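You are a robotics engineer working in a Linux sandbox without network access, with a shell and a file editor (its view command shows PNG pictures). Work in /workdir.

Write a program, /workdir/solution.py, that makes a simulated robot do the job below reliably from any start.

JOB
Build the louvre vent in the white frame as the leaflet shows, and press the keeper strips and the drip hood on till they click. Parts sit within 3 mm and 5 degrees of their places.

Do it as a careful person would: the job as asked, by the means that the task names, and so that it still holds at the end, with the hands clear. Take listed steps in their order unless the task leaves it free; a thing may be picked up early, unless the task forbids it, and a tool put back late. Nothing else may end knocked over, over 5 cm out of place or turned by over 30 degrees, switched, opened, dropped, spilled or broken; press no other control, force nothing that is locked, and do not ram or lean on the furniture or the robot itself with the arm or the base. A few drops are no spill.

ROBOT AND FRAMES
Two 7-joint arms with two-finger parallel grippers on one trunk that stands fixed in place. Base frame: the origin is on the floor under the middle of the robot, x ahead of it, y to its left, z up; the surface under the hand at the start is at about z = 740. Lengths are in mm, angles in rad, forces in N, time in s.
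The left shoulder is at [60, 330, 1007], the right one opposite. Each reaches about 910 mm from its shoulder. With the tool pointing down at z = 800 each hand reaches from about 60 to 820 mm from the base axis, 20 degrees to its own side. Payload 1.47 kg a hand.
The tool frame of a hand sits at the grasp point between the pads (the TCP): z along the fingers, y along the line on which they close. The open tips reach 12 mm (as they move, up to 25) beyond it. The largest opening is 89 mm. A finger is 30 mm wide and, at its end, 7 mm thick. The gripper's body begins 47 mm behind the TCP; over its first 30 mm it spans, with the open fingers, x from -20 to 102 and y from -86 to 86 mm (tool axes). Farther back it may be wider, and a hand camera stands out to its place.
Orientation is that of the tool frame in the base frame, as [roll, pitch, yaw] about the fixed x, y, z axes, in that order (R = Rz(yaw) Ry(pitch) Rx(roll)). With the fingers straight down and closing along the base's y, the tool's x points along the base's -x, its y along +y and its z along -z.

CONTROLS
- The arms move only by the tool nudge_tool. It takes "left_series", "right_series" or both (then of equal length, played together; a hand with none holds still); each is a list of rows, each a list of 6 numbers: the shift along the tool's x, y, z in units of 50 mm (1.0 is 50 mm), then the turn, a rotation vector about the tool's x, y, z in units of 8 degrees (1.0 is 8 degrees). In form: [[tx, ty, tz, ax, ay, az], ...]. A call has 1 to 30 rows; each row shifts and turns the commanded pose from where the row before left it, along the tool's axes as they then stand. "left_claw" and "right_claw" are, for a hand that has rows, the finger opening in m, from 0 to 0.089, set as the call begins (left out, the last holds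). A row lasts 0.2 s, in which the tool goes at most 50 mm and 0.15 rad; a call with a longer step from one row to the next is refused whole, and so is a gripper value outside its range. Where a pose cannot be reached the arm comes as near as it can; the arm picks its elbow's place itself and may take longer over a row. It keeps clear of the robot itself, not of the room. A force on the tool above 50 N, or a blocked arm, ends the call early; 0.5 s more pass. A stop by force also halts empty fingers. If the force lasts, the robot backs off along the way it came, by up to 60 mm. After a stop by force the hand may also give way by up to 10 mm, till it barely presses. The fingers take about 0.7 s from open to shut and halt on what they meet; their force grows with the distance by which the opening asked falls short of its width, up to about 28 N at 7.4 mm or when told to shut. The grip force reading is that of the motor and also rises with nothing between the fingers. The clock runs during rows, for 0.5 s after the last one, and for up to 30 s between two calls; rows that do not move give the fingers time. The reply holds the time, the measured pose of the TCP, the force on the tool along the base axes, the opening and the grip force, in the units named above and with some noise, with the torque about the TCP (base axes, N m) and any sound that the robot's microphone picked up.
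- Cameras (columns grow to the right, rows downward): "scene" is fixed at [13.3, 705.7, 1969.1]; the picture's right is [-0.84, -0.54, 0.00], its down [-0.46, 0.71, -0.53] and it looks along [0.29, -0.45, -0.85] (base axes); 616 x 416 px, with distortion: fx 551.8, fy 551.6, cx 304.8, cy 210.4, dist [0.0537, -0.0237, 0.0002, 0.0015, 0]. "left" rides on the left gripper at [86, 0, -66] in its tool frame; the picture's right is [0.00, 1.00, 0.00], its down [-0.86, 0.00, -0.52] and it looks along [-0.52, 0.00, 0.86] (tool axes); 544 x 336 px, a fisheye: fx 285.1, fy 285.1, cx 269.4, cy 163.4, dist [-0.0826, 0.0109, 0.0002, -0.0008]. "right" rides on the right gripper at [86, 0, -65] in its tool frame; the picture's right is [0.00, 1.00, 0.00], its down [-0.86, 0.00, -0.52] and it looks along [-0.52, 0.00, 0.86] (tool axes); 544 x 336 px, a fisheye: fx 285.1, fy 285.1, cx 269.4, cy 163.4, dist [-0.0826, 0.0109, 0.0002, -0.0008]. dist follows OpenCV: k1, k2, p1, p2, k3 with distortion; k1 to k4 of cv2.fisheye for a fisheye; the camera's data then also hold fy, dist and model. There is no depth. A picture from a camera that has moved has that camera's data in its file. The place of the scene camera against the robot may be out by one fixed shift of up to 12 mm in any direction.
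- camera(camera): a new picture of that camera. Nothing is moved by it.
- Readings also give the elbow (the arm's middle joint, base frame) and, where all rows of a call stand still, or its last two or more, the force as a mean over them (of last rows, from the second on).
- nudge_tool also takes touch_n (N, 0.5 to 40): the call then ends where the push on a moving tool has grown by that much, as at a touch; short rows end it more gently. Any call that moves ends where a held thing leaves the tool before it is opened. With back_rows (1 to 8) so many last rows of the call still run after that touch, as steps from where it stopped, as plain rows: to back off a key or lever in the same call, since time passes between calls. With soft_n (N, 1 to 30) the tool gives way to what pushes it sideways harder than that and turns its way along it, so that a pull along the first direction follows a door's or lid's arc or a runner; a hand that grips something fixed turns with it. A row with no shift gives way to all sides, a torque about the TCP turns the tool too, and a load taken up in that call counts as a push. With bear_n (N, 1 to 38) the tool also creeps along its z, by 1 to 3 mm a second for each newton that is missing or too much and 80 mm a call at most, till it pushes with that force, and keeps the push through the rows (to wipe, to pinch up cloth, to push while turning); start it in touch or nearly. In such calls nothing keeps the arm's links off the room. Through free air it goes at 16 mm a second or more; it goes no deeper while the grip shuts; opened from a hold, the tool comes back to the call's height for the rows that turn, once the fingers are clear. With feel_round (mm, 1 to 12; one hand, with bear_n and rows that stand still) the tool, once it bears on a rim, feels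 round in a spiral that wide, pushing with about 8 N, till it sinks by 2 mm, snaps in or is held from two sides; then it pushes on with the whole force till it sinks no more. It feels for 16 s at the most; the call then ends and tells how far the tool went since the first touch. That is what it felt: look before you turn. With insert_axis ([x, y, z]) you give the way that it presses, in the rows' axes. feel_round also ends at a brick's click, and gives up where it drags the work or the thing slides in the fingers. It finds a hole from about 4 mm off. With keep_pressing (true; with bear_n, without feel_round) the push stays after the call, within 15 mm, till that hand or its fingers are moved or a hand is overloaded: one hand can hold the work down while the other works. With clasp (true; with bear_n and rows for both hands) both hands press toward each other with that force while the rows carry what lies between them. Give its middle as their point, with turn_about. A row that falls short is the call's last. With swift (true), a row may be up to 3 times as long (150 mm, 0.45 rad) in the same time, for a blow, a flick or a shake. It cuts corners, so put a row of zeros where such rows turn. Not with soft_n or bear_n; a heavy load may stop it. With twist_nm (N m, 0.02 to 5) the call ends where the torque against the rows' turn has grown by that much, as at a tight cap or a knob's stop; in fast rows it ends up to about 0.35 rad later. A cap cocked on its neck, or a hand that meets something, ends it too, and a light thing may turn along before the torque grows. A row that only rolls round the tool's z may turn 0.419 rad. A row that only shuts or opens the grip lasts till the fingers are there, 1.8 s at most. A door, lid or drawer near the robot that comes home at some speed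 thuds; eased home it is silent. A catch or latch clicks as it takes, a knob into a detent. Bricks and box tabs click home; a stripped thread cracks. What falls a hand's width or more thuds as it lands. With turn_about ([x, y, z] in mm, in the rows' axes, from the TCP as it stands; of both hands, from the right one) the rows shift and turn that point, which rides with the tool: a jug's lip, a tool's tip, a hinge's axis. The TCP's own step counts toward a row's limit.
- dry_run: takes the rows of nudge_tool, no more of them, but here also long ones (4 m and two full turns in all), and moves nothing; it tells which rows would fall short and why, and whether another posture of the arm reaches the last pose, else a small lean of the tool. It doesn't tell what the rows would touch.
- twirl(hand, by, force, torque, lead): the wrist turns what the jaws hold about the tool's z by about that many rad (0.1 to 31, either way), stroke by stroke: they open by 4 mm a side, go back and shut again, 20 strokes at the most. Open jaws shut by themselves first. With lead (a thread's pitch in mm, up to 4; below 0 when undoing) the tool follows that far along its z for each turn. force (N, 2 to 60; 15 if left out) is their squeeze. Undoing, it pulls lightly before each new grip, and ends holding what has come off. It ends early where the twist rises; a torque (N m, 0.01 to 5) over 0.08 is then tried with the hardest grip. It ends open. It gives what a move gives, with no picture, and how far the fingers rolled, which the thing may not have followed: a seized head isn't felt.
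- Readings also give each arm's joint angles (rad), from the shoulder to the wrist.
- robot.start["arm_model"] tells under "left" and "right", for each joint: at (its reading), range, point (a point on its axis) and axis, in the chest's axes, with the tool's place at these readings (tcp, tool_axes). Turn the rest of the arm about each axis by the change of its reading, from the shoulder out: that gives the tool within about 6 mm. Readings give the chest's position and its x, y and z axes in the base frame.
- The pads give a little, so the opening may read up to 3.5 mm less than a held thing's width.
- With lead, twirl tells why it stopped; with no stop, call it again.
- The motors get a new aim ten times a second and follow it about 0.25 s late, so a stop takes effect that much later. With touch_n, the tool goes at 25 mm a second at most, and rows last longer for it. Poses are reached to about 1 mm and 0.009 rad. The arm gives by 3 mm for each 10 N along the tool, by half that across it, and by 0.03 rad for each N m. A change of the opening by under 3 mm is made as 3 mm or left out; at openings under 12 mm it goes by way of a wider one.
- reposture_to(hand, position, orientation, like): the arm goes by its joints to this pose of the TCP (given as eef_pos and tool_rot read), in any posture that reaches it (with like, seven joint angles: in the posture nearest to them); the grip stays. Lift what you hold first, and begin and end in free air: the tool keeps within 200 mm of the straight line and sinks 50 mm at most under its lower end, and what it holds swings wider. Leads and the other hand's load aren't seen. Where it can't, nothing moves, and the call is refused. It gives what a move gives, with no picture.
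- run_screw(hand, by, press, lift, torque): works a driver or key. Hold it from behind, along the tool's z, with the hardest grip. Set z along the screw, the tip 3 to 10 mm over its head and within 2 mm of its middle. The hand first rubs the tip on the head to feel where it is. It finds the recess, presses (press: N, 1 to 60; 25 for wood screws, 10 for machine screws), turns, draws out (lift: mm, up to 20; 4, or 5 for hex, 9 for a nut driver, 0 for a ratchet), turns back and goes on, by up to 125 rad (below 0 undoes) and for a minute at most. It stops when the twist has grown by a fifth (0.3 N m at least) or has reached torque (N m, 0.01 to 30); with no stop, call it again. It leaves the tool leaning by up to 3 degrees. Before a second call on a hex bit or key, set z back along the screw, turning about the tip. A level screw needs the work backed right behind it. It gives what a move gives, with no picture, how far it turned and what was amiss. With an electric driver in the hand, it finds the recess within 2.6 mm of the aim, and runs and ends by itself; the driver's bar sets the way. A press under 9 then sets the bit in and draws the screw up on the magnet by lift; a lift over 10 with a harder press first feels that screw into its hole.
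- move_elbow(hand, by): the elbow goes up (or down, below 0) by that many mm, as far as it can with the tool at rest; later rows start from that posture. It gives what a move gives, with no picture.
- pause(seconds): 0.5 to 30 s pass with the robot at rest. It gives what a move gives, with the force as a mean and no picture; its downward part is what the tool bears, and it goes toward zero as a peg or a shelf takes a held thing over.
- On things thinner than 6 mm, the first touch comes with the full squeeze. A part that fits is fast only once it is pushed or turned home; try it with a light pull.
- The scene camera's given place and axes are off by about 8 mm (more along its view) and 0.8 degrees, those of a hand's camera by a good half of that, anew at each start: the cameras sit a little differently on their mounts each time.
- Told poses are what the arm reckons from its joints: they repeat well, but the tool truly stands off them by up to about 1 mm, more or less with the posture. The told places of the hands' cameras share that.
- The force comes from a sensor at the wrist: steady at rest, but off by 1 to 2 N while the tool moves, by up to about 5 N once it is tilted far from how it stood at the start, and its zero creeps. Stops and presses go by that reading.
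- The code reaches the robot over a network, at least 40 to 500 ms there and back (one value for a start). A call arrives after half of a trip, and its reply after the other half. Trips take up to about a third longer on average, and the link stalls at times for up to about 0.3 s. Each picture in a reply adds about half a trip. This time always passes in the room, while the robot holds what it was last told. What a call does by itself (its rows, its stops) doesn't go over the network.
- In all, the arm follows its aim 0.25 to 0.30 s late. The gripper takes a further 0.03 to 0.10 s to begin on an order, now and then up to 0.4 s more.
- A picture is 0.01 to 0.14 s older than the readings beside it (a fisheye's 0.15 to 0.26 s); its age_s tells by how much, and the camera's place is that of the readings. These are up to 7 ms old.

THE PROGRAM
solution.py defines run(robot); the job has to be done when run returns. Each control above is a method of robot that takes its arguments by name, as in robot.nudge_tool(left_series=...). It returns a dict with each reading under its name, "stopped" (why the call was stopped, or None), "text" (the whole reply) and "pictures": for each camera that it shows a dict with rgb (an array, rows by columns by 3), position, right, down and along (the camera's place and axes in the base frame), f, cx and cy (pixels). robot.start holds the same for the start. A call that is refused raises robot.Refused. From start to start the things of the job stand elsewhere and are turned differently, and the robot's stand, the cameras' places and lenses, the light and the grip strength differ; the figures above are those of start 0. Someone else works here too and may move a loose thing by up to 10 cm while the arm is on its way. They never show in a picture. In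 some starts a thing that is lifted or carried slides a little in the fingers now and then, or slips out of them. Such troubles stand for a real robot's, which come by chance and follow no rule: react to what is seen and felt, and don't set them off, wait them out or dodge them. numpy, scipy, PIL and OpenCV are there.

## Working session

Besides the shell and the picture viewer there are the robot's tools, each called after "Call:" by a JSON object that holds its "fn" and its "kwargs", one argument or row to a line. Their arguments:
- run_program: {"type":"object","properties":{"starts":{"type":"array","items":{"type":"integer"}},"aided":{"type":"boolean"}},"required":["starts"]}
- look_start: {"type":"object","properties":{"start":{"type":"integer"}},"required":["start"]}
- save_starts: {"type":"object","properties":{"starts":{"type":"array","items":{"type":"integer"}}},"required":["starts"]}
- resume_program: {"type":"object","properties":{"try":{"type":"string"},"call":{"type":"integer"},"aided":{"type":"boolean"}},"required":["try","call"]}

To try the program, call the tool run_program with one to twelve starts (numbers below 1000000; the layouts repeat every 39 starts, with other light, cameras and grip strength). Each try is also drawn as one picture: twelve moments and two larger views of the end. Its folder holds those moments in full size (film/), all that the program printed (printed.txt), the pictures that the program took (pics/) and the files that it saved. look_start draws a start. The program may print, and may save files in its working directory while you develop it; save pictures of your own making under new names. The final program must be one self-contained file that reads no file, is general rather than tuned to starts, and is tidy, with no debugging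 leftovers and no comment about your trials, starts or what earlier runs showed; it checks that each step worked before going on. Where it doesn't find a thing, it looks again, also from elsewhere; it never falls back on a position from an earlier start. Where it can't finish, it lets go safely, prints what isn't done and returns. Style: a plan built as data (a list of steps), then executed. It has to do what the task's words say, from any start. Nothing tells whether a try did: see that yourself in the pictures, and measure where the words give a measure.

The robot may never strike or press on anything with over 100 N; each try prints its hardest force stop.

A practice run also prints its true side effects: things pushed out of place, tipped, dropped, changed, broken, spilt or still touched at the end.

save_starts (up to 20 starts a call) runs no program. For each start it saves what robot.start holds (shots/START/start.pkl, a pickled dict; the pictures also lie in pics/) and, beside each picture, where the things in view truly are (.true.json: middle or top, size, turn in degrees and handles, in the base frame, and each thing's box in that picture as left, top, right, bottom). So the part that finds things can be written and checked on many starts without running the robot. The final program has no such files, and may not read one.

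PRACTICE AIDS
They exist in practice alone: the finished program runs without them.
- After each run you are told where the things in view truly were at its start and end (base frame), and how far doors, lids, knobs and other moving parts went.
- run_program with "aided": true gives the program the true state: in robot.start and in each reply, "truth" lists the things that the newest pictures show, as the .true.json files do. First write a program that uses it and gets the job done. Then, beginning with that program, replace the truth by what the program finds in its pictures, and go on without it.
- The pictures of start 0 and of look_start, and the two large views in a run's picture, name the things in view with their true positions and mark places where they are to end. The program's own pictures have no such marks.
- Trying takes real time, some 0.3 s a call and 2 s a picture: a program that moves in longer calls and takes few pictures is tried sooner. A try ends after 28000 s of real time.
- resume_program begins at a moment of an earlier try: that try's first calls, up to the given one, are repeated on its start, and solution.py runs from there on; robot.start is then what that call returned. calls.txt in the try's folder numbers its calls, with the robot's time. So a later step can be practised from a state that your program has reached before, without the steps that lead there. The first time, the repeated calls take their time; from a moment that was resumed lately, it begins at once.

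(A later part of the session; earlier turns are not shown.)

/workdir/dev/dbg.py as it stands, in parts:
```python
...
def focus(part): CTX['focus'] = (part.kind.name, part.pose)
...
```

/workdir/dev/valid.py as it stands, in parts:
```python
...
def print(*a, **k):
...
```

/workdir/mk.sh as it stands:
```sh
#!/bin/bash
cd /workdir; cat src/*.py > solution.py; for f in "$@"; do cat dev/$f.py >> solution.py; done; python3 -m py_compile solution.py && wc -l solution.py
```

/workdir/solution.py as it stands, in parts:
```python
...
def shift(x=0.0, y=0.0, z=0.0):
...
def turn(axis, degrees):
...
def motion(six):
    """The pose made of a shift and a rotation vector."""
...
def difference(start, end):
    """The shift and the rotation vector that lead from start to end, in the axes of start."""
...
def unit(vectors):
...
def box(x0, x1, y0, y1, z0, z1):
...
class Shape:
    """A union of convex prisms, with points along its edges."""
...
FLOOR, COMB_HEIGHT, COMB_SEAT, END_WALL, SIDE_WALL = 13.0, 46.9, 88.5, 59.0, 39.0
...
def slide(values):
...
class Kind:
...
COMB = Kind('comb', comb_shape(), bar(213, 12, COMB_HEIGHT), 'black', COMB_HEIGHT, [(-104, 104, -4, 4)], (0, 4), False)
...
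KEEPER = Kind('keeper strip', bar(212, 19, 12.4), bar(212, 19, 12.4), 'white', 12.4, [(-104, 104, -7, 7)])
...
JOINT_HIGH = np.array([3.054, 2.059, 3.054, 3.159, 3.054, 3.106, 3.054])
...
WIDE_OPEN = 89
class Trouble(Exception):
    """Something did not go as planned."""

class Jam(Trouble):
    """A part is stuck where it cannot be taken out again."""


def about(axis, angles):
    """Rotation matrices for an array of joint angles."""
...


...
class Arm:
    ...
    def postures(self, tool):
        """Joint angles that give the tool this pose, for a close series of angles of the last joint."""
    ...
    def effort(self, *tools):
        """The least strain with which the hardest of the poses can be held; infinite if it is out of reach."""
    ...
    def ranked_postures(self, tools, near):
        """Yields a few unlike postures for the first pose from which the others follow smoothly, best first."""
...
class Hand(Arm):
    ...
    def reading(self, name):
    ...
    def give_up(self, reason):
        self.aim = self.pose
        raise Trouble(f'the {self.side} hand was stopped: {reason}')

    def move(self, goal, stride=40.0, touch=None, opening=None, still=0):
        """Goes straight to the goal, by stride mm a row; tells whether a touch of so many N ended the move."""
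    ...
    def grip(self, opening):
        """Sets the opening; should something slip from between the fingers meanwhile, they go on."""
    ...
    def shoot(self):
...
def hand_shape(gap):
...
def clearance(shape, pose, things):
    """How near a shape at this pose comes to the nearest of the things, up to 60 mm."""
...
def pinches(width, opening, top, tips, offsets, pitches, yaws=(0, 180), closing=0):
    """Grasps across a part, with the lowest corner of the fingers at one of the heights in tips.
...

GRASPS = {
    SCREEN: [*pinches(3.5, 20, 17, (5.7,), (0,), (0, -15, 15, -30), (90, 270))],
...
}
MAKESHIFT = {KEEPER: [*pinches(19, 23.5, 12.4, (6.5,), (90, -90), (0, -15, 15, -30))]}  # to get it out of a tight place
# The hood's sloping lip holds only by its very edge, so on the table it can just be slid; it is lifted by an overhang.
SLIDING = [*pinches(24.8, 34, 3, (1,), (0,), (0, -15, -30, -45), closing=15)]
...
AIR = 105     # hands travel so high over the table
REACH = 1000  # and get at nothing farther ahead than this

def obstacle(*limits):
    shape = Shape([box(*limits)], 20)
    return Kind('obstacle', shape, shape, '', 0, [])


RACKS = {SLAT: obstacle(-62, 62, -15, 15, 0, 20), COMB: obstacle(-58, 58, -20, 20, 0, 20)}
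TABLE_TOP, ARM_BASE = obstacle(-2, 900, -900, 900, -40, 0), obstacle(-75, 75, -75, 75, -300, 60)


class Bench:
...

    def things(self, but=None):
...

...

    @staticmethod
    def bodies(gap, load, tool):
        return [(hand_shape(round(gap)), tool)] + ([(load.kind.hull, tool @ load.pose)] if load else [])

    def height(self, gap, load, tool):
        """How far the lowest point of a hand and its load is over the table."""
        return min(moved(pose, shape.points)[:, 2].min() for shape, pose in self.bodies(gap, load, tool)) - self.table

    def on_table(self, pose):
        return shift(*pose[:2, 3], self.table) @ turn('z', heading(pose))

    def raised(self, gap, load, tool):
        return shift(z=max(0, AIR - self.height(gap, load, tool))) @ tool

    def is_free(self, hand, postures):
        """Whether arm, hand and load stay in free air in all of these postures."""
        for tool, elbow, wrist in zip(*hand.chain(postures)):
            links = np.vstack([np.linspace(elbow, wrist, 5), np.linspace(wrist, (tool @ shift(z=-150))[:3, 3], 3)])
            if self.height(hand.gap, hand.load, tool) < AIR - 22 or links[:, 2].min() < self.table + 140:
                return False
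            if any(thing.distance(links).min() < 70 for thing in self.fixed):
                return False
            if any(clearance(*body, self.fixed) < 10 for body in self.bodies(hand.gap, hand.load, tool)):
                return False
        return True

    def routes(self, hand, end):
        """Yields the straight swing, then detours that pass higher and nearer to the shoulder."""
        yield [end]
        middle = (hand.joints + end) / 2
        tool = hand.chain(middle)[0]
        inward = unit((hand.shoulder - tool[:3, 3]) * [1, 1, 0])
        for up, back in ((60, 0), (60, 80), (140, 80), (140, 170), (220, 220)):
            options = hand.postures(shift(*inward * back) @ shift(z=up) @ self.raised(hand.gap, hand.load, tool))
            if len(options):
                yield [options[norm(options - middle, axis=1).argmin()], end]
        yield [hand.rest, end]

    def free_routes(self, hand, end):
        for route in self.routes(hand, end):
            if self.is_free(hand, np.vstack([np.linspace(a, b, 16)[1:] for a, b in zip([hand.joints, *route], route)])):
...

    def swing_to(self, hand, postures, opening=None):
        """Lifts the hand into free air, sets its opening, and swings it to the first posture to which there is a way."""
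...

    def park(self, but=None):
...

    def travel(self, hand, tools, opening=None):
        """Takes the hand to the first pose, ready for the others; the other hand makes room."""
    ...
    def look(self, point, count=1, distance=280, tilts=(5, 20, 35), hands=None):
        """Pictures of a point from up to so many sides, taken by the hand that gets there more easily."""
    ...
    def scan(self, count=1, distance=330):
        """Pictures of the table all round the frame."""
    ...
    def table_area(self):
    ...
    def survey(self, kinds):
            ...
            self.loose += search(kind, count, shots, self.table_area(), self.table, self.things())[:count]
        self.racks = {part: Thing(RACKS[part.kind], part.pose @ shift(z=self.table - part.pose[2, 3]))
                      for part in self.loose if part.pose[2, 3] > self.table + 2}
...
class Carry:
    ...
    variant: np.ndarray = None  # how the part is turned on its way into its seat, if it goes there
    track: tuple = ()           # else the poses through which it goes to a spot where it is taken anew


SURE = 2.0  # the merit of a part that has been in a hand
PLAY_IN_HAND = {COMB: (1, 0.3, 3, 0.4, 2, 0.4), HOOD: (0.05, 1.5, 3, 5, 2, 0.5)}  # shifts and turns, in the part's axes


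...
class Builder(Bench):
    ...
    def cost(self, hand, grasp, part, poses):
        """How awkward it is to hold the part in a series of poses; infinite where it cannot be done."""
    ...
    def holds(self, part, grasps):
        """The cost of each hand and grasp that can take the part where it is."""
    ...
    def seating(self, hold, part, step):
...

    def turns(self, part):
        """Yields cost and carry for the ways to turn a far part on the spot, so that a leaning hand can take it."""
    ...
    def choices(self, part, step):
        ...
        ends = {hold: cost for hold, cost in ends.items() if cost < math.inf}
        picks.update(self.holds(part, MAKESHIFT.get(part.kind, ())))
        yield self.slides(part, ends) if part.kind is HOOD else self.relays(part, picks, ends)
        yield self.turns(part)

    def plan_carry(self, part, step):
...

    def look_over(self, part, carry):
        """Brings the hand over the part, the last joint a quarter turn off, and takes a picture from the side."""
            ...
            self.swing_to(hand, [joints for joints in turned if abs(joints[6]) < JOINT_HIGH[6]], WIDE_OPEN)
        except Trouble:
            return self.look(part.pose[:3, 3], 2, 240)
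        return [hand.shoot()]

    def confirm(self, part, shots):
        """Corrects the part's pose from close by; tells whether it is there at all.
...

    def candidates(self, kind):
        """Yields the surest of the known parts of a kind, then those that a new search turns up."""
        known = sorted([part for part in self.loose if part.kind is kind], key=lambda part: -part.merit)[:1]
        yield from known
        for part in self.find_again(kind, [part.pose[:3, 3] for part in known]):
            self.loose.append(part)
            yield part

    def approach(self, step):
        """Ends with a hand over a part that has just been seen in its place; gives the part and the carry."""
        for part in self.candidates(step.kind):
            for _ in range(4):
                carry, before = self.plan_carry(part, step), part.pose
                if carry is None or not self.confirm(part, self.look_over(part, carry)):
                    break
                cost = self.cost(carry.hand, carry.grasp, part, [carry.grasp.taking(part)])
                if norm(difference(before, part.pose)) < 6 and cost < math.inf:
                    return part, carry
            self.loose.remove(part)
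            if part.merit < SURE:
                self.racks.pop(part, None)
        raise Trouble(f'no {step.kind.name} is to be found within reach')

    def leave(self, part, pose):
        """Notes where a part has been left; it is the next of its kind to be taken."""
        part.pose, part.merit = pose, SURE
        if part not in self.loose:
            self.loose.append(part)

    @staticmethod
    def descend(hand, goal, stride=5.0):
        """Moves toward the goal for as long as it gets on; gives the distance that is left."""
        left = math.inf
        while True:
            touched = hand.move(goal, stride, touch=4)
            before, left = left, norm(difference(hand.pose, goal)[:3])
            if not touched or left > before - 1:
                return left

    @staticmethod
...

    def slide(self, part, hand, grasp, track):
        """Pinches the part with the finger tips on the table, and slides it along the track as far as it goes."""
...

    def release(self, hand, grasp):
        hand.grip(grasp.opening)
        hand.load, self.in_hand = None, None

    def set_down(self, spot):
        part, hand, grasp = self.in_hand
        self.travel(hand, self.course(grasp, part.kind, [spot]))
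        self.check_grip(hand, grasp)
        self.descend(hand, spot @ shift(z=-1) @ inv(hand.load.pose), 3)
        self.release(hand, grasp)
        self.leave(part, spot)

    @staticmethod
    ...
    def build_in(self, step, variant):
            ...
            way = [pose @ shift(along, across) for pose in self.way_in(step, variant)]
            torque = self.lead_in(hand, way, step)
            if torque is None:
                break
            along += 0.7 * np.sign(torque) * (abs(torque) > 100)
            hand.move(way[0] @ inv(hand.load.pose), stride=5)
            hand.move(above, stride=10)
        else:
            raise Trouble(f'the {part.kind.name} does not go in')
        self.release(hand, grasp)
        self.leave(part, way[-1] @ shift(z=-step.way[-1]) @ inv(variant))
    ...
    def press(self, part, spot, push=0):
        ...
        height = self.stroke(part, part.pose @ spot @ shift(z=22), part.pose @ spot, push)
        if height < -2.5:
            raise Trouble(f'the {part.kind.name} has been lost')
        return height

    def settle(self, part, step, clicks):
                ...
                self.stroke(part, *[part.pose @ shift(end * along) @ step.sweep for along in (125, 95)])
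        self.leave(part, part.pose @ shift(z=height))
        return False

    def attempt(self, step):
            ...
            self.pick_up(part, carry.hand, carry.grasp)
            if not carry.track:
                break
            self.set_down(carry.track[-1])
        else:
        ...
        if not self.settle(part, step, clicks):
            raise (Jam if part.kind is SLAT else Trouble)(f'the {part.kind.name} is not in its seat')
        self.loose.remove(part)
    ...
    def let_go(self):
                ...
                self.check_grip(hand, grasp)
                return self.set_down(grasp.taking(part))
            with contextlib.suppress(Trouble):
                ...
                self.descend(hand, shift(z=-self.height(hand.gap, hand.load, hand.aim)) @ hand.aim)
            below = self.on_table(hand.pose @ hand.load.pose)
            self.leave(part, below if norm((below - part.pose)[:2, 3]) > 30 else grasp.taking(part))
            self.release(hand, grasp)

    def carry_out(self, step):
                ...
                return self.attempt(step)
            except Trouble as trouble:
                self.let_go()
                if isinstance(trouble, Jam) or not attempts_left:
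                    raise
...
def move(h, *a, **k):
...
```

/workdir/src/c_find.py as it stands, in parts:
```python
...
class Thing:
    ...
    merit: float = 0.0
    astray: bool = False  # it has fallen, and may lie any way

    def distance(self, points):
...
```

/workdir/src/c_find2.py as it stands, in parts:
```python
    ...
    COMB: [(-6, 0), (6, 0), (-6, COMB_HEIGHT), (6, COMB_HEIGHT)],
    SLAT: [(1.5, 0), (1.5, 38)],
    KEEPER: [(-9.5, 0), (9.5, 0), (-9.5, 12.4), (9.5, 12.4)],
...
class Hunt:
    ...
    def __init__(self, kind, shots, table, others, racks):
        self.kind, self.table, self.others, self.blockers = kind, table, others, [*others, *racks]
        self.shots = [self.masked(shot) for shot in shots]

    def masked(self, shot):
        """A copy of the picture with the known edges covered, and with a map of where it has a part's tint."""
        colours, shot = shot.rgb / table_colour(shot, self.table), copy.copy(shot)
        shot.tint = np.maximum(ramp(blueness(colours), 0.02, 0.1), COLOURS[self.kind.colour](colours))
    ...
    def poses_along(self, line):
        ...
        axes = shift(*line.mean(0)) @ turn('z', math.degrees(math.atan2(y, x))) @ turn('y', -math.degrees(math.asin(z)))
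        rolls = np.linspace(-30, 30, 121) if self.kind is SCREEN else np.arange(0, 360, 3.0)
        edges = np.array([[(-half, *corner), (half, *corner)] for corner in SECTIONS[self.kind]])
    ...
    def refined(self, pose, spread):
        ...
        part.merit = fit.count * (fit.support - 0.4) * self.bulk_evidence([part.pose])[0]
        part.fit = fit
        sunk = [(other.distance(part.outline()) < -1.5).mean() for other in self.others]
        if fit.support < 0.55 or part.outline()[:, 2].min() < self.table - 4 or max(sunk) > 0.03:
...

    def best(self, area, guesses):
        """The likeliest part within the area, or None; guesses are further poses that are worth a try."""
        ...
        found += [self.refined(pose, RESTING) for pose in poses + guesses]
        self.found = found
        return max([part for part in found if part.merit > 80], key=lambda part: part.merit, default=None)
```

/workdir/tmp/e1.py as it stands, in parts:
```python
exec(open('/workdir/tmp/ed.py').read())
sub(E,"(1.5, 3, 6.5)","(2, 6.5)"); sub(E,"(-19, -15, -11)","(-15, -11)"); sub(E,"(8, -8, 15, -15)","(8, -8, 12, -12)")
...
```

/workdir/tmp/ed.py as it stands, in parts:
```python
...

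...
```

```bash
cd /workdir; export OMP_NUM_THREADS=1 OPENBLAS_NUM_THREADS=1; cp -r src src_ok6; cat > /tmp/e.py <<'E'
exec(open('/workdir/tmp/ed.py').read()); C2='src/c_find2.py'
sub(C2,"    SLAT: [(1.5, 0), (1.5, 38)],","    SLAT: [(0, 0), (0, 38)],")
sub(C2,"""        self.shots = [self.masked(shot) for shot in shots]

    def masked(self, shot):""","""        ground = np.median([table_colour(shot, table) for shot in shots], 0)
        self.shots = [self.masked(shot, ground) for shot in shots]

    def masked(self, shot, ground):""")
sub(C2,"shot.rgb / table_colour(shot, self.table), copy.copy(shot)","shot.rgb / ground, copy.copy(shot)")
sub(C2,"rolls = np.linspace(-30, 30, 121) if self.kind is SCREEN else np.arange(0, 360, 3.0)","rolls = np.linspace(-1, 1, 121) * {SCREEN: 30, SLAT: 100}.get(self.kind, 180)")
sub(C2,"        part.fit = fit\n","")
sub(C2,"        self.found = found\n","")
sub(C2,"sunk = [(other.distance(part.outline()) < -1.5).mean() for other in self.others]","sunk = [(other.kind.shape.distance(moved(inv(other.pose), part.outline())) < -1.5).mean()\n                for other in self.others]")
sub(C2,"part.merit > 80]","part.merit > 50]")
E
python3 /tmp/e.py; cat > tmp/q.py <<'E'
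exec(open('tmp/dr.py').read())
_f=fit_in_space
def fit_in_space(shots,part,*a):
    part.fit=_f(shots,part,*a); return part.fit
_r=Hunt.refined
def refined(h,*a):
    p=_r(h,*a); h.__dict__.setdefault('found',[]).append(p); return p
Hunt.refined=refined
for s in map(int,sys.argv[1:]):
    first=[x for x in rec(f'046_start{s}',['look_over'])][0].loose; FIRST=lambda sh:first; extra=[]
    for name,shots,tr in drops(s):
        k=shots[0].focus.kind; others,racks=context(shots); t=time.time(); others=others+[e for e in extra if not (k is HOOD and e.kind is SCREEN)]
        tr=[u for u in tr if all(norm(centre(o)-u['centre'])>5 for o in others)]
        x,y=shots[0].focus.pose[:2,3]; area=(max(x-230,shots[0].fixed[0].pose[0,3]-194),x+230,y-230,y+230)
        h=Hunt(k,shots,740,others,racks); b=h.best(area,[t.pose for t in search(k,1,shots,(x-230,*area[1:]),740,others)[:2]])
        if b is None: print('NONE',name,k.name,max(f.merit for f in h.found)); continue
        R=sorted(h.found,key=lambda r:-r.merit); e=perr(b,tr); good=norm(e[:3])<4 and e[3]<12
        alt=[r for r in R if norm(centre(r)-centre(b))>6 or (k is not SLAT and r.pose[:3,2]@b.pose[:3,2]<0.8)]; 
        print('OK ' if good else 'BAD',name,k.name[:6],'%.1fs'%(time.time()-t),'tilt',[u['tilt'] for u in tr],b.astray,'err',e.round(1),'merit %.0f sup %.2f n %d'%(b.merit,b.fit.support,b.fit.count),'alt %.0f %.2f'%(alt[0].merit,alt[0].fit.support) if alt else '',flush=True)
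        if good: extra.append(b)
        pickle.dump((b.pose,good),open(f'tmp/fall_{name}.pkl','wb'))
E
(python3 tmp/q.py 3 4 9 > tmp/o1.txt 2>&1 & python3 tmp/q.py 21 22 26 > tmp/o2.txt 2>&1; wait); cat tmp/o1.txt tmp/o2.txt
```

```text
OK  3.0 slat 5.3s tilt [87] True err [-0.1  1.3  0.4  1.9] merit 220 sup 0.78 n 642 alt 83 0.82
OK  3.1 keeper 7.3s tilt [180] True err [-0.3 -0.2 -0.2  0. ] merit 904 sup 0.91 n 1654 alt 518 0.76
OK  3.2 comb 11.3s tilt [0] False err [0.2 0.4 0.5 0. ] merit 599 sup 0.78 n 1449 alt 355 0.73
OK  3.3 screen 12.2s tilt [0] False err [0.4 0.3 0.5 0. ] merit 824 sup 0.89 n 2422 alt 427 0.70
OK  3.4 keeper 6.2s tilt [13] True err [ 0.1  0.  -0.4  0.8] merit 314 sup 0.90 n 735 alt 212 0.56
OK  3.5 slat 5.8s tilt [90] True err [-0.2 -0.   0.3  0. ] merit 342 sup 0.84 n 718 alt 175 0.66
OK  3.6 comb 12.4s tilt [0] False err [0.2 0.2 0.5 0. ] merit 413 sup 0.75 n 1133 alt 202 0.67
OK  3.7 drip h 7.3s tilt [90] True err [ 0.1 -0.3  0.2  4. ] merit 298 sup 0.83 n 792 alt 133 0.61
OK  3.8 slat 5.4s tilt [94] True err [ 0.3 -3.  -0.4  4. ] merit 240 sup 0.73 n 679 alt 48 0.59
OK  4.0 slat 6.1s tilt [24] True err [0.2 0.4 0.3 2.9] merit 250 sup 0.86 n 658 alt 148 0.71
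OK  4.1 comb 15.2s tilt [90] True err [-0.5  0.  -0.4  0. ] merit 829 sup 0.86 n 1643 alt 456 0.74
OK  4.2 screen 10.8s tilt [0] False err [-0.3 -0.2  0.5  0. ] merit 637 sup 0.87 n 2421 alt 284 0.66
OK  4.3 keeper 7.4s tilt [0] False err [-0.2  0.   0.2  0. ] merit 464 sup 0.89 n 874 alt 320 0.58
NONE 4.4 comb 0
BAD 4.5 drip h 8.5s tilt [90] True err [-0.5 -5.3  2.5 89.5] merit 69 sup 0.58 n 744 alt 0 0.42
OK  9.0 slat 5.5s tilt [3] True err [ 0.2 -0.1  0.6  1. ] merit 167 sup 0.71 n 656 alt 4 0.66
OK  9.1 comb 11.7s tilt [90] True err [ 0.3 -0.   0.6  0. ] merit 684 sup 0.85 n 1406 alt 268 0.55
OK  9.2 screen 9.8s tilt [14] True err [-0.4  0.3 -0.3  0.1] merit 610 sup 0.84 n 2282 alt 391 0.67
OK  9.3 keeper 7.7s tilt [180] True err [ 0.4 -0.2 -0.2  0. ] merit 738 sup 0.82 n 1678 alt 479 0.73
OK  9.4 slat 5.3s tilt [90, 88] True err [-0.9  2.   0.1  3.7] merit 140 sup 0.64 n 649 alt 128 0.66
OK  9.5 drip h 8.8s tilt [139] True err [-0.1  0.3 -0.7  1. ] merit 443 sup 0.75 n 1172 alt 239 0.74
OK  9.6 slat 5.0s tilt [98, 90] True err [-0.3  2.1  0.2  5.5] merit 171 sup 0.75 n 535 alt 92 0.81
OK  21.0 slat 6.1s tilt [90] True err [ 0.2  0.8 -2.2  5.4] merit 191 sup 0.80 n 566 alt 55 0.87
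OK  21.1 keeper 7.3s tilt [161] True err [-0.1 -0.9 -0.5  1.2] merit 672 sup 0.87 n 1632 alt 420 0.97
OK  21.2 comb 11.7s tilt [86] True err [ 0.1 -0.3 -0.4  0.6] merit 540 sup 0.82 n 1436 alt 181 0.56
OK  21.3 screen 12.2s tilt [0] False err [0.4 0.3 0.5 0. ] merit 599 sup 0.89 n 2425 alt 453 0.72
OK  21.4 keeper 6.8s tilt [101, 90] True err [0.1 0.2 1.8 5.6] merit 357 sup 0.88 n 896 alt 345 0.73
OK  21.5 slat 5.1s tilt [91] True err [ 0.8 -1.3 -0.1  0.6] merit 198 sup 0.80 n 571 alt 117 0.73
OK  21.6 comb 11.8s tilt [96] True err [ 0.6 -1.   0.1  1. ] merit 592 sup 0.90 n 1321 alt 282 0.63
OK  21.7 drip h 8.2s tilt [90] True err [ 0.3  0.4 -0.2  0. ] merit 476 sup 0.81 n 1054 alt 176 0.63
OK  21.8 slat 5.6s tilt [90] True err [-0.3 -0.9  0.5  5.4] merit 264 sup 0.77 n 792 alt 151 0.78
OK  22.0 slat 5.5s tilt [90] True err [-0.5 -1.3 -0.   1.3] merit 163 sup 0.73 n 542 alt 14 0.82
OK  22.1 keeper 6.5s tilt [0] False err [-0.  -0.6  0.2  0. ] merit 435 sup 0.88 n 883 alt 346 0.60
OK  22.2 comb 13.8s tilt [90] True err [ 0.2  0.2 -0.5  1.3] merit 536 sup 0.84 n 1375 alt 267 0.61
OK  22.3 screen 10.1s tilt [12] True err [-0.4  0.1  0.2  0.1] merit 665 sup 0.84 n 2267 alt 469 0.70
NONE 22.4 keeper strip 0
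OK  22.5 slat 5.2s tilt [4] True err [ 0.1  0.5 -0.5  0.6] merit 196 sup 0.87 n 611 alt 114 0.79
OK  22.6 comb 13.1s tilt [57] True err [-0.  -0.7  0.6  1. ] merit 499 sup 0.79 n 1408 alt 0 0.40
OK  22.7 drip h 8.8s tilt [0] False err [-0.5 -0.1  0.3  0. ] merit 478 sup 0.97 n 774 alt 145 0.64
OK  22.8 slat 5.7s tilt [116] True err [-0.4  0.9 -0.   5.2] merit 235 sup 0.79 n 661 alt 96 0.78
OK  26.0 slat 5.6s tilt [89] True err [-0.2  0.7 -0.1  0.3] merit 154 sup 0.71 n 567 alt 72 0.81
OK  26.1 keeper 6.1s tilt [170] True err [-0.1 -0.1 -0.9  0.1] merit 555 sup 0.86 n 1417 alt 327 0.93
OK  26.2 comb 12.4s tilt [90] True err [0.1 0.  0.3 0. ] merit 746 sup 0.82 n 1629 alt 338 0.59
OK  26.3 screen 13.4s tilt [0] False err [-0.  -0.1  0.5  0. ] merit 865 sup 0.84 n 2429 alt 421 0.65
OK  26.4 keeper 7.7s tilt [180] True err [ 0.1 -0.8 -0.2  0. ] merit 697 sup 0.80 n 1641 alt 381 0.67
BAD 26.5 slat 5.0s tilt [128] True err [-37.3  -2.1  73.9  34.4] merit 150 sup 0.70 n 571 alt 137 0.81
OK  26.6 comb 11.4s tilt [90] True err [0.3 0.3 0.7 0. ] merit 483 sup 0.76 n 1485 alt 299 0.65
OK  26.7 drip h 9.8s tilt [0] False err [0.4 0.4 0.3 0. ] merit 351 sup 0.83 n 744 alt 113 0.58
```

```bash
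cd /workdir; export OMP_NUM_THREADS=1 OPENBLAS_NUM_THREADS=1; cat > tmp/v.py <<'E'
exec(open('tmp/dr.py').read())
ims=[]
for nm in sys.argv[1:]:
    name,shots,tr=[d for d in drops(int(nm.split('.')[0])) if d[0]==nm][0]
    print(nm,[(u['centre'],u['tilt']) for u in tr],shots[0].focus.pose[:3,3])
    k=shots[0].focus.kind; f=f'tmp/fall_{nm}.pkl'
    th=[Thing(k,pickle.load(open(f,'rb'))[0])] if os.path.exists(f) else []
    p=np.r_[shots[0].focus.pose[:2,3],750]
    ims+=[label(crop(s,p,th,400,300),nm) for s in shots[:4]]
sheet(ims,4)
E
python3 tmp/v.py 22.4 26.5 4.4 4.5
```

```text
22.4 [([-39.0, 499.0, 6.0], 0), ([709.0, 330.0, 746.0], 0)] [398.52 485.32 854.09]
26.5 [([330.0, 205.0, 764.0], 5), ([369.0, 109.0, 771.0], 89), ([435.0, 160.0, 770.0], 128), ([420.0, 205.0, 764.0], 5), ([452.0, 205.0, 764.0], 1), ([480.0, 205.0, 764.0], 5), ([512.0, 205.0, 764.0], 4)] [404.33 163.96 846.1 ]
4.4 [([501.0, -108.0, 760.0], 46), ([344.0, 107.0, 746.0], 90)] [ 481.32 -126.15  847.21]
4.5 [([422.0, -259.0, 752.0], 90)] [ 460.43 -229.76  866.36]
```

View /workdir/tmp/a.png

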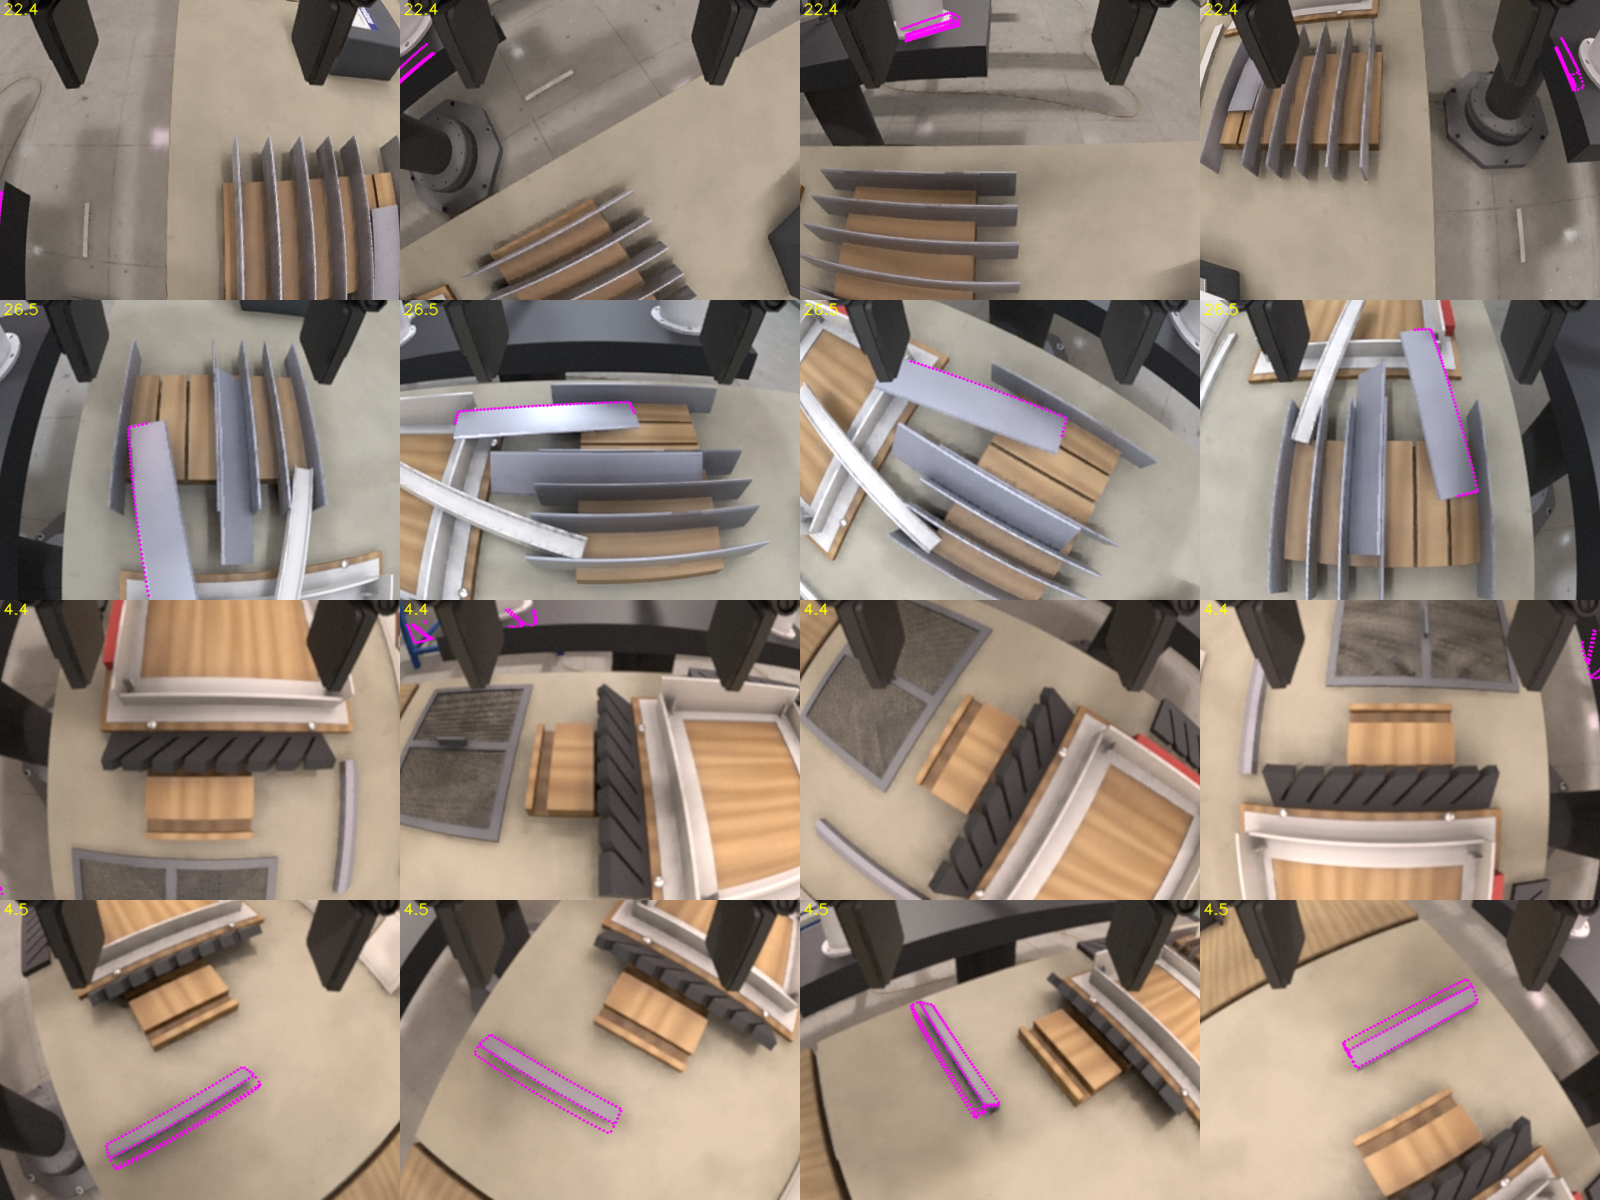

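```bash
cd /workdir; export OMP_NUM_THREADS=1 OPENBLAS_NUM_THREADS=1; cat > /tmp/e.py <<'E'
exec(open('/workdir/tmp/ed.py').read()); C2='src/c_find2.py'
sub(C,"""    astray: bool = False  # it has fallen, and may lie any way
""","""    astray: bool = False     # it has fallen or gone, and may lie any way
    home: np.ndarray = None  # where it was last taken from while it stood upright
""")
between(D,"class Jam(Trouble):","def about(","")
sub(E,"GRASPS = {","""def rolled(grasps, rolls, y, z):
    \"\"\"The grasps, turned about a line along the part, for a part that lies rolled by one of these angles.\"\"\"
    return [replace(grasp, tool=shift(0, y, z) @ turn('x', -roll) @ grasp.tool) for grasp in grasps for roll in rolls]


GRASPS = {""")
between(E,"MAKESHIFT = ","# The hood's sloping lip","""ENDS, LEANS = (78, 55, 30, 0, -78), (0, -15, 15, -30)
MAKESHIFT = {  # to get a part out of a tight place, or up from how it has fallen
    SCREEN: [],
    COMB: rolled(pinches(COMB_HEIGHT, 57, 6, (-4, -1), ENDS, LEANS), (90, -90), 0, COMB_HEIGHT / 2),
    SLAT: [*pinches(3, 12, 38, (22, 28), (78, -78), LEANS),
           *rolled([*pinches(38, 46, 1.5, (-6,), ENDS, LEANS), *pinches(38, 46, 1.5, (-1.1,), ENDS, (0,))],
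                   (90, -90), 0, 19)],
    KEEPER: [*pinches(19, 23.5, 12.4, (6.5,), (90, -90), LEANS),
             *rolled(pinches(19, 27, 6.2, (-3.2, 0), ENDS, LEANS), (180,), 0, 6.2),
             *rolled(pinches(12.4, 21, 9.5, (-6.5, 0), ENDS, LEANS), (90, -90), 0, 6.2)],
    HOOD: [*rolled(pinches(14.7, 24, -2.5, (-11, -8), (58, 35, -58), LEANS), (90,), 0, 7.35),
           *rolled(pinches(10, 14, 0, (-3.5,), (58, 35, -58), (0,)), (180,), -7.5, 0)],
}
""")
sub(F,"""def obstacle(*limits):
    shape = Shape([box(*limits)], 20)
    return Kind('obstacle', shape, shape, '', 0, [])


RACKS = {SLAT: obstacle(-62, 62, -15, 15, 0, SLAT_RACK_HEIGHT), COMB: obstacle(-58, 58, -20, 20, 0, 16)}
TABLE_TOP, ARM_BASE = obstacle(-2, 900, -900, 900, -40, 0), obstacle(-75, 75, -75, 75, -300, 60)
""","""def obstacle(shape):
    return Kind('obstacle', shape, shape, '', 0, [])


def block(*limits):
    return obstacle(Shape([box(*limits)], 20))


RACKS = {SLAT: block(-62, 62, -15, 15, 0, SLAT_RACK_HEIGHT), COMB: block(-58, 58, -20, 20, 0, 16)}
TABLE_TOP, ARM_BASE = block(-2, 900, -900, 900, -40, 0), block(-75, 75, -75, 75, -300, 60)
""")
sub(F,"""        \"\"\"Whether arm, hand and load stay in free air in all of these postures.\"\"\"
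""","""        \"\"\"Whether arm, hand and load stay in free air in all of these postures.\"\"\"
        tall = self.fixed + [Thing(obstacle(shape), pose) for other in self.hands if other is not hand and other.load
                             for shape, pose in self.bodies(other.gap, other.load, other.pose)]
""")
sub(F,"if any(thing.distance(links).min() < 70 for thing in self.fixed):","if any(thing.distance(links).min() < 70 for thing in tall):")
sub(F,"if any(clearance(*body, self.fixed) < 10 for body","if any(clearance(*body, tall) < 10 for body")
between(F,"        self.racks = {part: Thing(RACKS","",'''        for part in self.loose:
            self.note_rack(part)

    def note_rack(self, part):
        """A slat or comb that stands upright a little over the table stands in a rack."""
        if part.kind in RACKS and not part.astray and part.pose[2, 3] > self.table + 2:
            self.racks.setdefault(part, Thing(RACKS[part.kind], part.pose @ shift(z=self.table - part.pose[2, 3])))

    def find_again(self, part):
        """Looks from all sides for a part round the place where it was last seen; tells whether it is found."""
        (x, y, _), others = part.middle(), self.things(part)
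        area = x - 230, min(x + 230, REACH), y - 230, y + 230
        shots = self.look(np.array([x, y, self.table]), 5)
        found = search(part.kind, 1, shots, area, self.table, others)[:2]
        if len(shots) > 1:
            hunt = Hunt(part.kind, shots, self.table, others, self.racks.values())
            found = hunt.finds((max(area[0], self.top.pose[0, 3] + 5), *area[1:]), found) + found
        if part.home is None:
            self.racks.pop(part, None)
        if not found:
            self.loose.remove(part)
            return False
        part.pose, part.astray = found[0].pose, found[0].astray
        self.note_rack(part)
        return True
''')
between(C2,"    def best(self","",'''    def finds(self, area, guesses):
        """The part in the poses that are likely within the area, the best first; guesses are also worth a try."""
        guesses = [guess.pose for guess in guesses]
        seeds = [seed for line in itertools.islice(self.lines(area), 20) for seed in self.poses_along(line)]
        poses = [pose for _, pose in sorted(seeds, key=lambda seed: -seed[0])[:24]]
        found = sorted([self.refined(pose, FREELY) for pose in poses + guesses], key=lambda part: -part.merit)
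        poses = [pose for part in found[:2] for pose in self.resting_poses(part)]
        found += [self.refined(pose, RESTING) for pose in poses + guesses]
        return sorted([part for part in found if part.merit > 50], key=lambda part: -part.merit)
''')

sub(G,"""    track: tuple = ()           # else the poses through which it goes to a spot where it is taken anew
""","""    track: tuple = ()           # else the poses through which it goes to a spot where it is taken anew
    onward: 'Carry' = None      # and how it goes on, if the other hand takes it over there
""")
sub(G,"""SURE = 2.0  # the merit of a part that has been in a hand
""","""SURE = 2.0  # the merit of a part that has been in a hand
BACKED = shift(z=-75)
""")
sub(G,"""    def turns(self, part):""",'''    def meetings(self, part, giving, taking):
        """Yields cost and pose of the part for the ways in which two hands can hold it, each from its own side."""
        give, take = giving[1].tool, taking[1].tool
        aligned = np.eye(4)
        aligned[:3, :3] = Rotation.align_vectors([0, giving[0].outward, 0],
                                                 ((give - take) @ [0, 0, -150, 1])[:3])[0].as_matrix()
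        for angle in range(0, 360, 30):
            place = shift(self.top.pose[0, 3] + 130, 0, self.table + 250) @ turn('y', angle)
            pose = place @ aligned @ shift(*-(give + take)[:3, 3] / 2)
            tools = [(hand, pose @ grasp.tool @ back) for hand, grasp in (giving, taking) for back in (np.eye(4), BACKED)]
            strain = sum(hand.effort(tool) for hand, tool in tools) / 2
            if strain < 12 and all(self.height(WIDE_OPEN, None, tool) > AIR for _, tool in tools) \\
                    and all(clearance(hand_shape(WIDE_OPEN), tool, self.fixed) > 30 for _, tool in tools):
                yield strain, pose

    def handovers(self, part, step, picks, ends):
        """Yields cost and carry for the ways to pass the part to the other hand, which takes it to its seat."""
        def roomy(pair):
            (giver, give), (taker, take) = pair
            other = [Thing(obstacle(hand_shape(give.opening)), give.tool)]
            return giver is not taker and all(clearance(hand_shape(take.opening), take.tool @ shift(z=-back), other) > 12
                                              for back in (0, 25, 50))

        pairs = sorted(itertools.product(picks, ends), key=lambda pair: picks[pair[0]] + ends[pair[1]])
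        for giving, taking in itertools.islice(filter(roomy, pairs), 50):
            onward = Carry(*taking, self.seating(taking, part, step)[1])
            for strain, pose in self.meetings(part, giving, taking):
                yield picks[giving] + strain + ends[taking], Carry(*giving, track=(pose,), onward=onward)

    def turns(self, part):''')
sub(G,"""        picks.update(self.holds(part, MAKESHIFT.get(part.kind, ())))
        yield self.slides(part, ends) if part.kind is HOOD else self.relays(part, picks, ends)
        yield self.turns(part)
""","""        picks.update(self.holds(part, MAKESHIFT[part.kind]))
        if part.kind is not SLAT and part.pose[2, 2] > 0.7:
            yield self.slides(part, ends) if part.kind is HOOD else self.relays(part, picks, ends)
        yield self.handovers(part, step, picks, ends)
        if part.kind is KEEPER and not part.astray:
            yield self.turns(part)
""")
between(G,"    def look_over(self","    def confirm(",'''    def look_across(self, hand, course):
        """Takes a picture from the start of a course with the last joint a quarter turn off, to see a part's side."""
        turned = [joints - np.eye(7)[6] * math.copysign(math.pi / 2, joints[6]) * s
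                  for joints in hand.ranked_postures(course, hand.joints) for s in (1, -1)]
        self.swing_to(hand, [joints for joints in turned if abs(joints[6]) < JOINT_HIGH[6]], WIDE_OPEN)
        return hand.shoot()

    def look_over(self, part, carry):
        """Pictures of the part from close by, if possible by the hand that is to take it."""
        self.park(but=carry.hand)
        with contextlib.suppress(Trouble):
            return [self.look_across(carry.hand, self.course(carry.grasp, part.kind, [carry.grasp.taking(part)]))]
        return self.look(part.pose[:3, 3], 2, 240)

''')
between(G,"    def candidates(self","    @staticmethod\n    def descend",'''    def candidates(self, kind):
        """Yields the known parts of a kind, the surest first, then those that a search of the whole table turns up."""
        yield from sorted([part for part in self.loose if part.kind is kind], key=lambda part: -part.merit)
        for part in search(kind, 2, self.scan(2, 300), self.table_area(), self.table, self.things())[:2]:
            self.leave(part, part.pose, astray=True)
            yield part

    def sight(self, part, step):
        """Makes sure of where the part is; gives the carry for it, or None if it is not to be had."""
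        for _ in range(4):
            sought = part.astray
            if sought and not self.find_again(part):
                return None
            carry, before = self.plan_carry(part, step), part.pose
            if sought and (carry is None or part.astray):
                return carry
            if carry is None or not self.confirm(part, self.look_over(part, carry)):
                part.pose, part.astray = before, True
            elif norm(difference(before, part.pose)) < 6 \\
                    and self.cost(carry.hand, carry.grasp, part, [carry.grasp.taking(part)]) < math.inf:
                return carry
        return None

    def approach(self, step):
        """Gives a part for the step that has just been seen in its place, and the carry for it."""
        for part in self.candidates(step.kind):
            carry = self.sight(part, step)
            if carry:
                return part, carry
            part.merit = 0
        raise Trouble(f'no {step.kind.name} is to be found within reach')

    def leave(self, part, pose, astray=False):
        """Notes where a part has been left; it is the next of its kind to be taken."""
        part.pose, part.merit, part.astray = pose, SURE, astray
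        if part not in self.loose:
            self.loose.append(part)

''')
between(G,"    @staticmethod\n    def check_grip","    def slide(self",'''    @staticmethod
    def is_gripped(hand, grasp):
        return max(1.2, grasp.width - 3.5) < hand.gap < grasp.width + 2.5 and hand.reading('grip_force') > 6

    def check_grip(self, hand, grasp):
        if not self.is_gripped(hand, grasp):
            raise Trouble('the part is not in the fingers')

    def close_on(self, part, hand, grasp, tool, deeper=0):
        """Takes the open fingers to the tool pose, or till they touch a little deeper, and closes them."""
        if self.descend(hand, tool @ shift(z=deeper)) > 4 + deeper:
            part.astray = True
            raise Trouble(f'something keeps the hand from the {part.kind.name}')
        hand.grip(grasp.closing)
        hand.load = Thing(part.kind, motion(difference(hand.pose, tool) * [1, 0, 1, 0, 1, 0]) @ inv(grasp.tool))

    def pick_up(self, part, hand, grasp):
        """Comes down on the part along its gripped faces, and lifts it the same way."""
        above, tool = self.course(grasp, part.kind, [grasp.taking(part)])
        across = (part.pose @ grasp.tool)[:3, 1]
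        up, room = unit([0, 0, 1] - across[2] * across), self.height(grasp.opening, None, tool)
        self.travel(hand, [above, tool], grasp.opening)
        hand.move(shift(*55 * up) @ tool, stride=25)
        self.close_on(part, hand, grasp, tool, 2 * (0 < room < 2))
        part.home, self.in_hand = part.home if part.astray else part.pose, (part, hand, grasp)
        self.loose.remove(part)
        self.check_grip(hand, grasp)
        hand.move(shift(*25 * up) @ tool, stride=8)
        hand.move(shift(50 * (room < 0)) @ shift(*55 * up) @ tool, stride=12)
        hand.move(self.raised(hand.gap, hand.load, hand.aim), stride=20)
        self.check_grip(hand, grasp)

    def sight_load(self, giver, taker, take):
        """Where the part that one hand holds is, as the other hand sees it from two sides."""
        course = [giver.pose @ giver.load.pose @ take.tool @ back for back in (BACKED, np.eye(4))]
        shots = []
        with contextlib.suppress(Trouble):
            shots.append(self.look_across(taker, course))
        self.swing_to(taker, taker.ranked_postures(course, taker.joints), WIDE_OPEN)
        shots.append(taker.shoot())
        blockers = [Thing(obstacle(hand_shape(round(giver.gap))), giver.pose)]
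        trials = [Thing(giver.load.kind, giver.pose @ shift(z=slid) @ turn('y', angle) @ giver.load.pose)
                  for slid in (0, 5) for angle in (0, 4, -4, 8, -8)]
        supports = [fit_in_space(shots, trial, blockers, (8, 5, 3, 2, 1, 0.7), FREELY).support for trial in trials]
        if max(supports) < 0.45:
            raise Trouble(f'the {giver.load.kind.name} is not as expected in the fingers')
        return trials[np.argmax(supports)].pose

    def hand_over(self, meeting, taker, take):
        """The other hand takes the part over in the air."""
        part, giver, give = self.in_hand
        self.travel(giver, [meeting @ give.tool, meeting @ give.tool @ BACKED])
        self.check_grip(giver, give)
        tool = self.sight_load(giver, taker, take) @ take.tool
        try:
            taker.move(tool @ BACKED, opening=take.opening, still=3)
            taker.move(tool @ shift(z=-45), stride=10, still=2)
            taker.aim = taker.pose
            self.close_on(part, taker, take, tool)
            self.check_grip(taker, take)
        except Trouble:
            self.release(taker, take)
            taker.move(tool @ BACKED, stride=10)
            raise
        self.in_hand = part, taker, take
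        part.pose = part.pose if part.home is None else part.home
        self.release(giver, give)
        giver.move(giver.aim @ BACKED, stride=10)
        self.check_grip(taker, take)

''')
sub(G,"            taker.aim = taker.pose\n","")
sub(G,"""    def release(self, hand, grasp):
        hand.grip(grasp.opening)
        hand.load, self.in_hand = None, None

    def set_down(self, spot):""","""    def release(self, hand, grasp):
        hand.grip(grasp.opening)
        hand.load = None
        if self.in_hand and self.in_hand[1] is hand:
            self.in_hand = None

    def set_down(self, spot, astray=False):""")
sub(G,"""        self.release(hand, grasp)
        self.leave(part, spot)
""","""        self.release(hand, grasp)
        self.leave(part, spot, astray)
""")
sub(G,"""            torque = self.lead_in(hand, way, step)
            if torque is None:
                break
""","""            try:
                torque = self.lead_in(hand, way, step)
            except Trouble:
                if self.is_gripped(hand, grasp):
                    raise
                break  # it has slipped from the fingers, perhaps into its seat
            if torque is None:
                break
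""")
sub(G,"""        if height < -2.5:
            raise""","""        if height < -2.5:
            part.astray = True
            raise""")
sub(G,"        self.leave(part, part.pose @ shift(z=height))\n","        self.leave(part, part.pose @ shift(z=height), astray=part.kind is SLAT)\n")
sub(G,"""            if not carry.track:
                break
""","""            if carry.onward:
                self.hand_over(carry.track[-1], carry.onward.hand, carry.onward.grasp)
                carry = carry.onward
            if not carry.track:
                break
""")
sub(G,"raise (Jam if part.kind is SLAT else Trouble)(","raise Trouble(")
sub(G,"return self.set_down(grasp.taking(part))","return self.set_down(grasp.taking(part), part.astray)")
sub(G,"""            below = self.on_table(hand.pose @ hand.load.pose)
            self.leave(part, below if norm((below - part.pose)[:2, 3]) > 30 else grasp.taking(part))
""","""            self.leave(part, hand.pose @ hand.load.pose, astray=True)
""")
sub(G,"""            except Trouble as trouble:
                self.let_go()
                if isinstance(trouble, Jam) or not attempts_left:""","""            except Trouble:
                self.let_go()
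                if not attempts_left:""")
E
python3 /tmp/e.py && ./mk.sh && grep -n "on_table\|Jam" solution.py
```

```text
1781 solution.py
1137:    def on_table(self, pose):
1614:        self.leave(part, self.on_table(reached))
```

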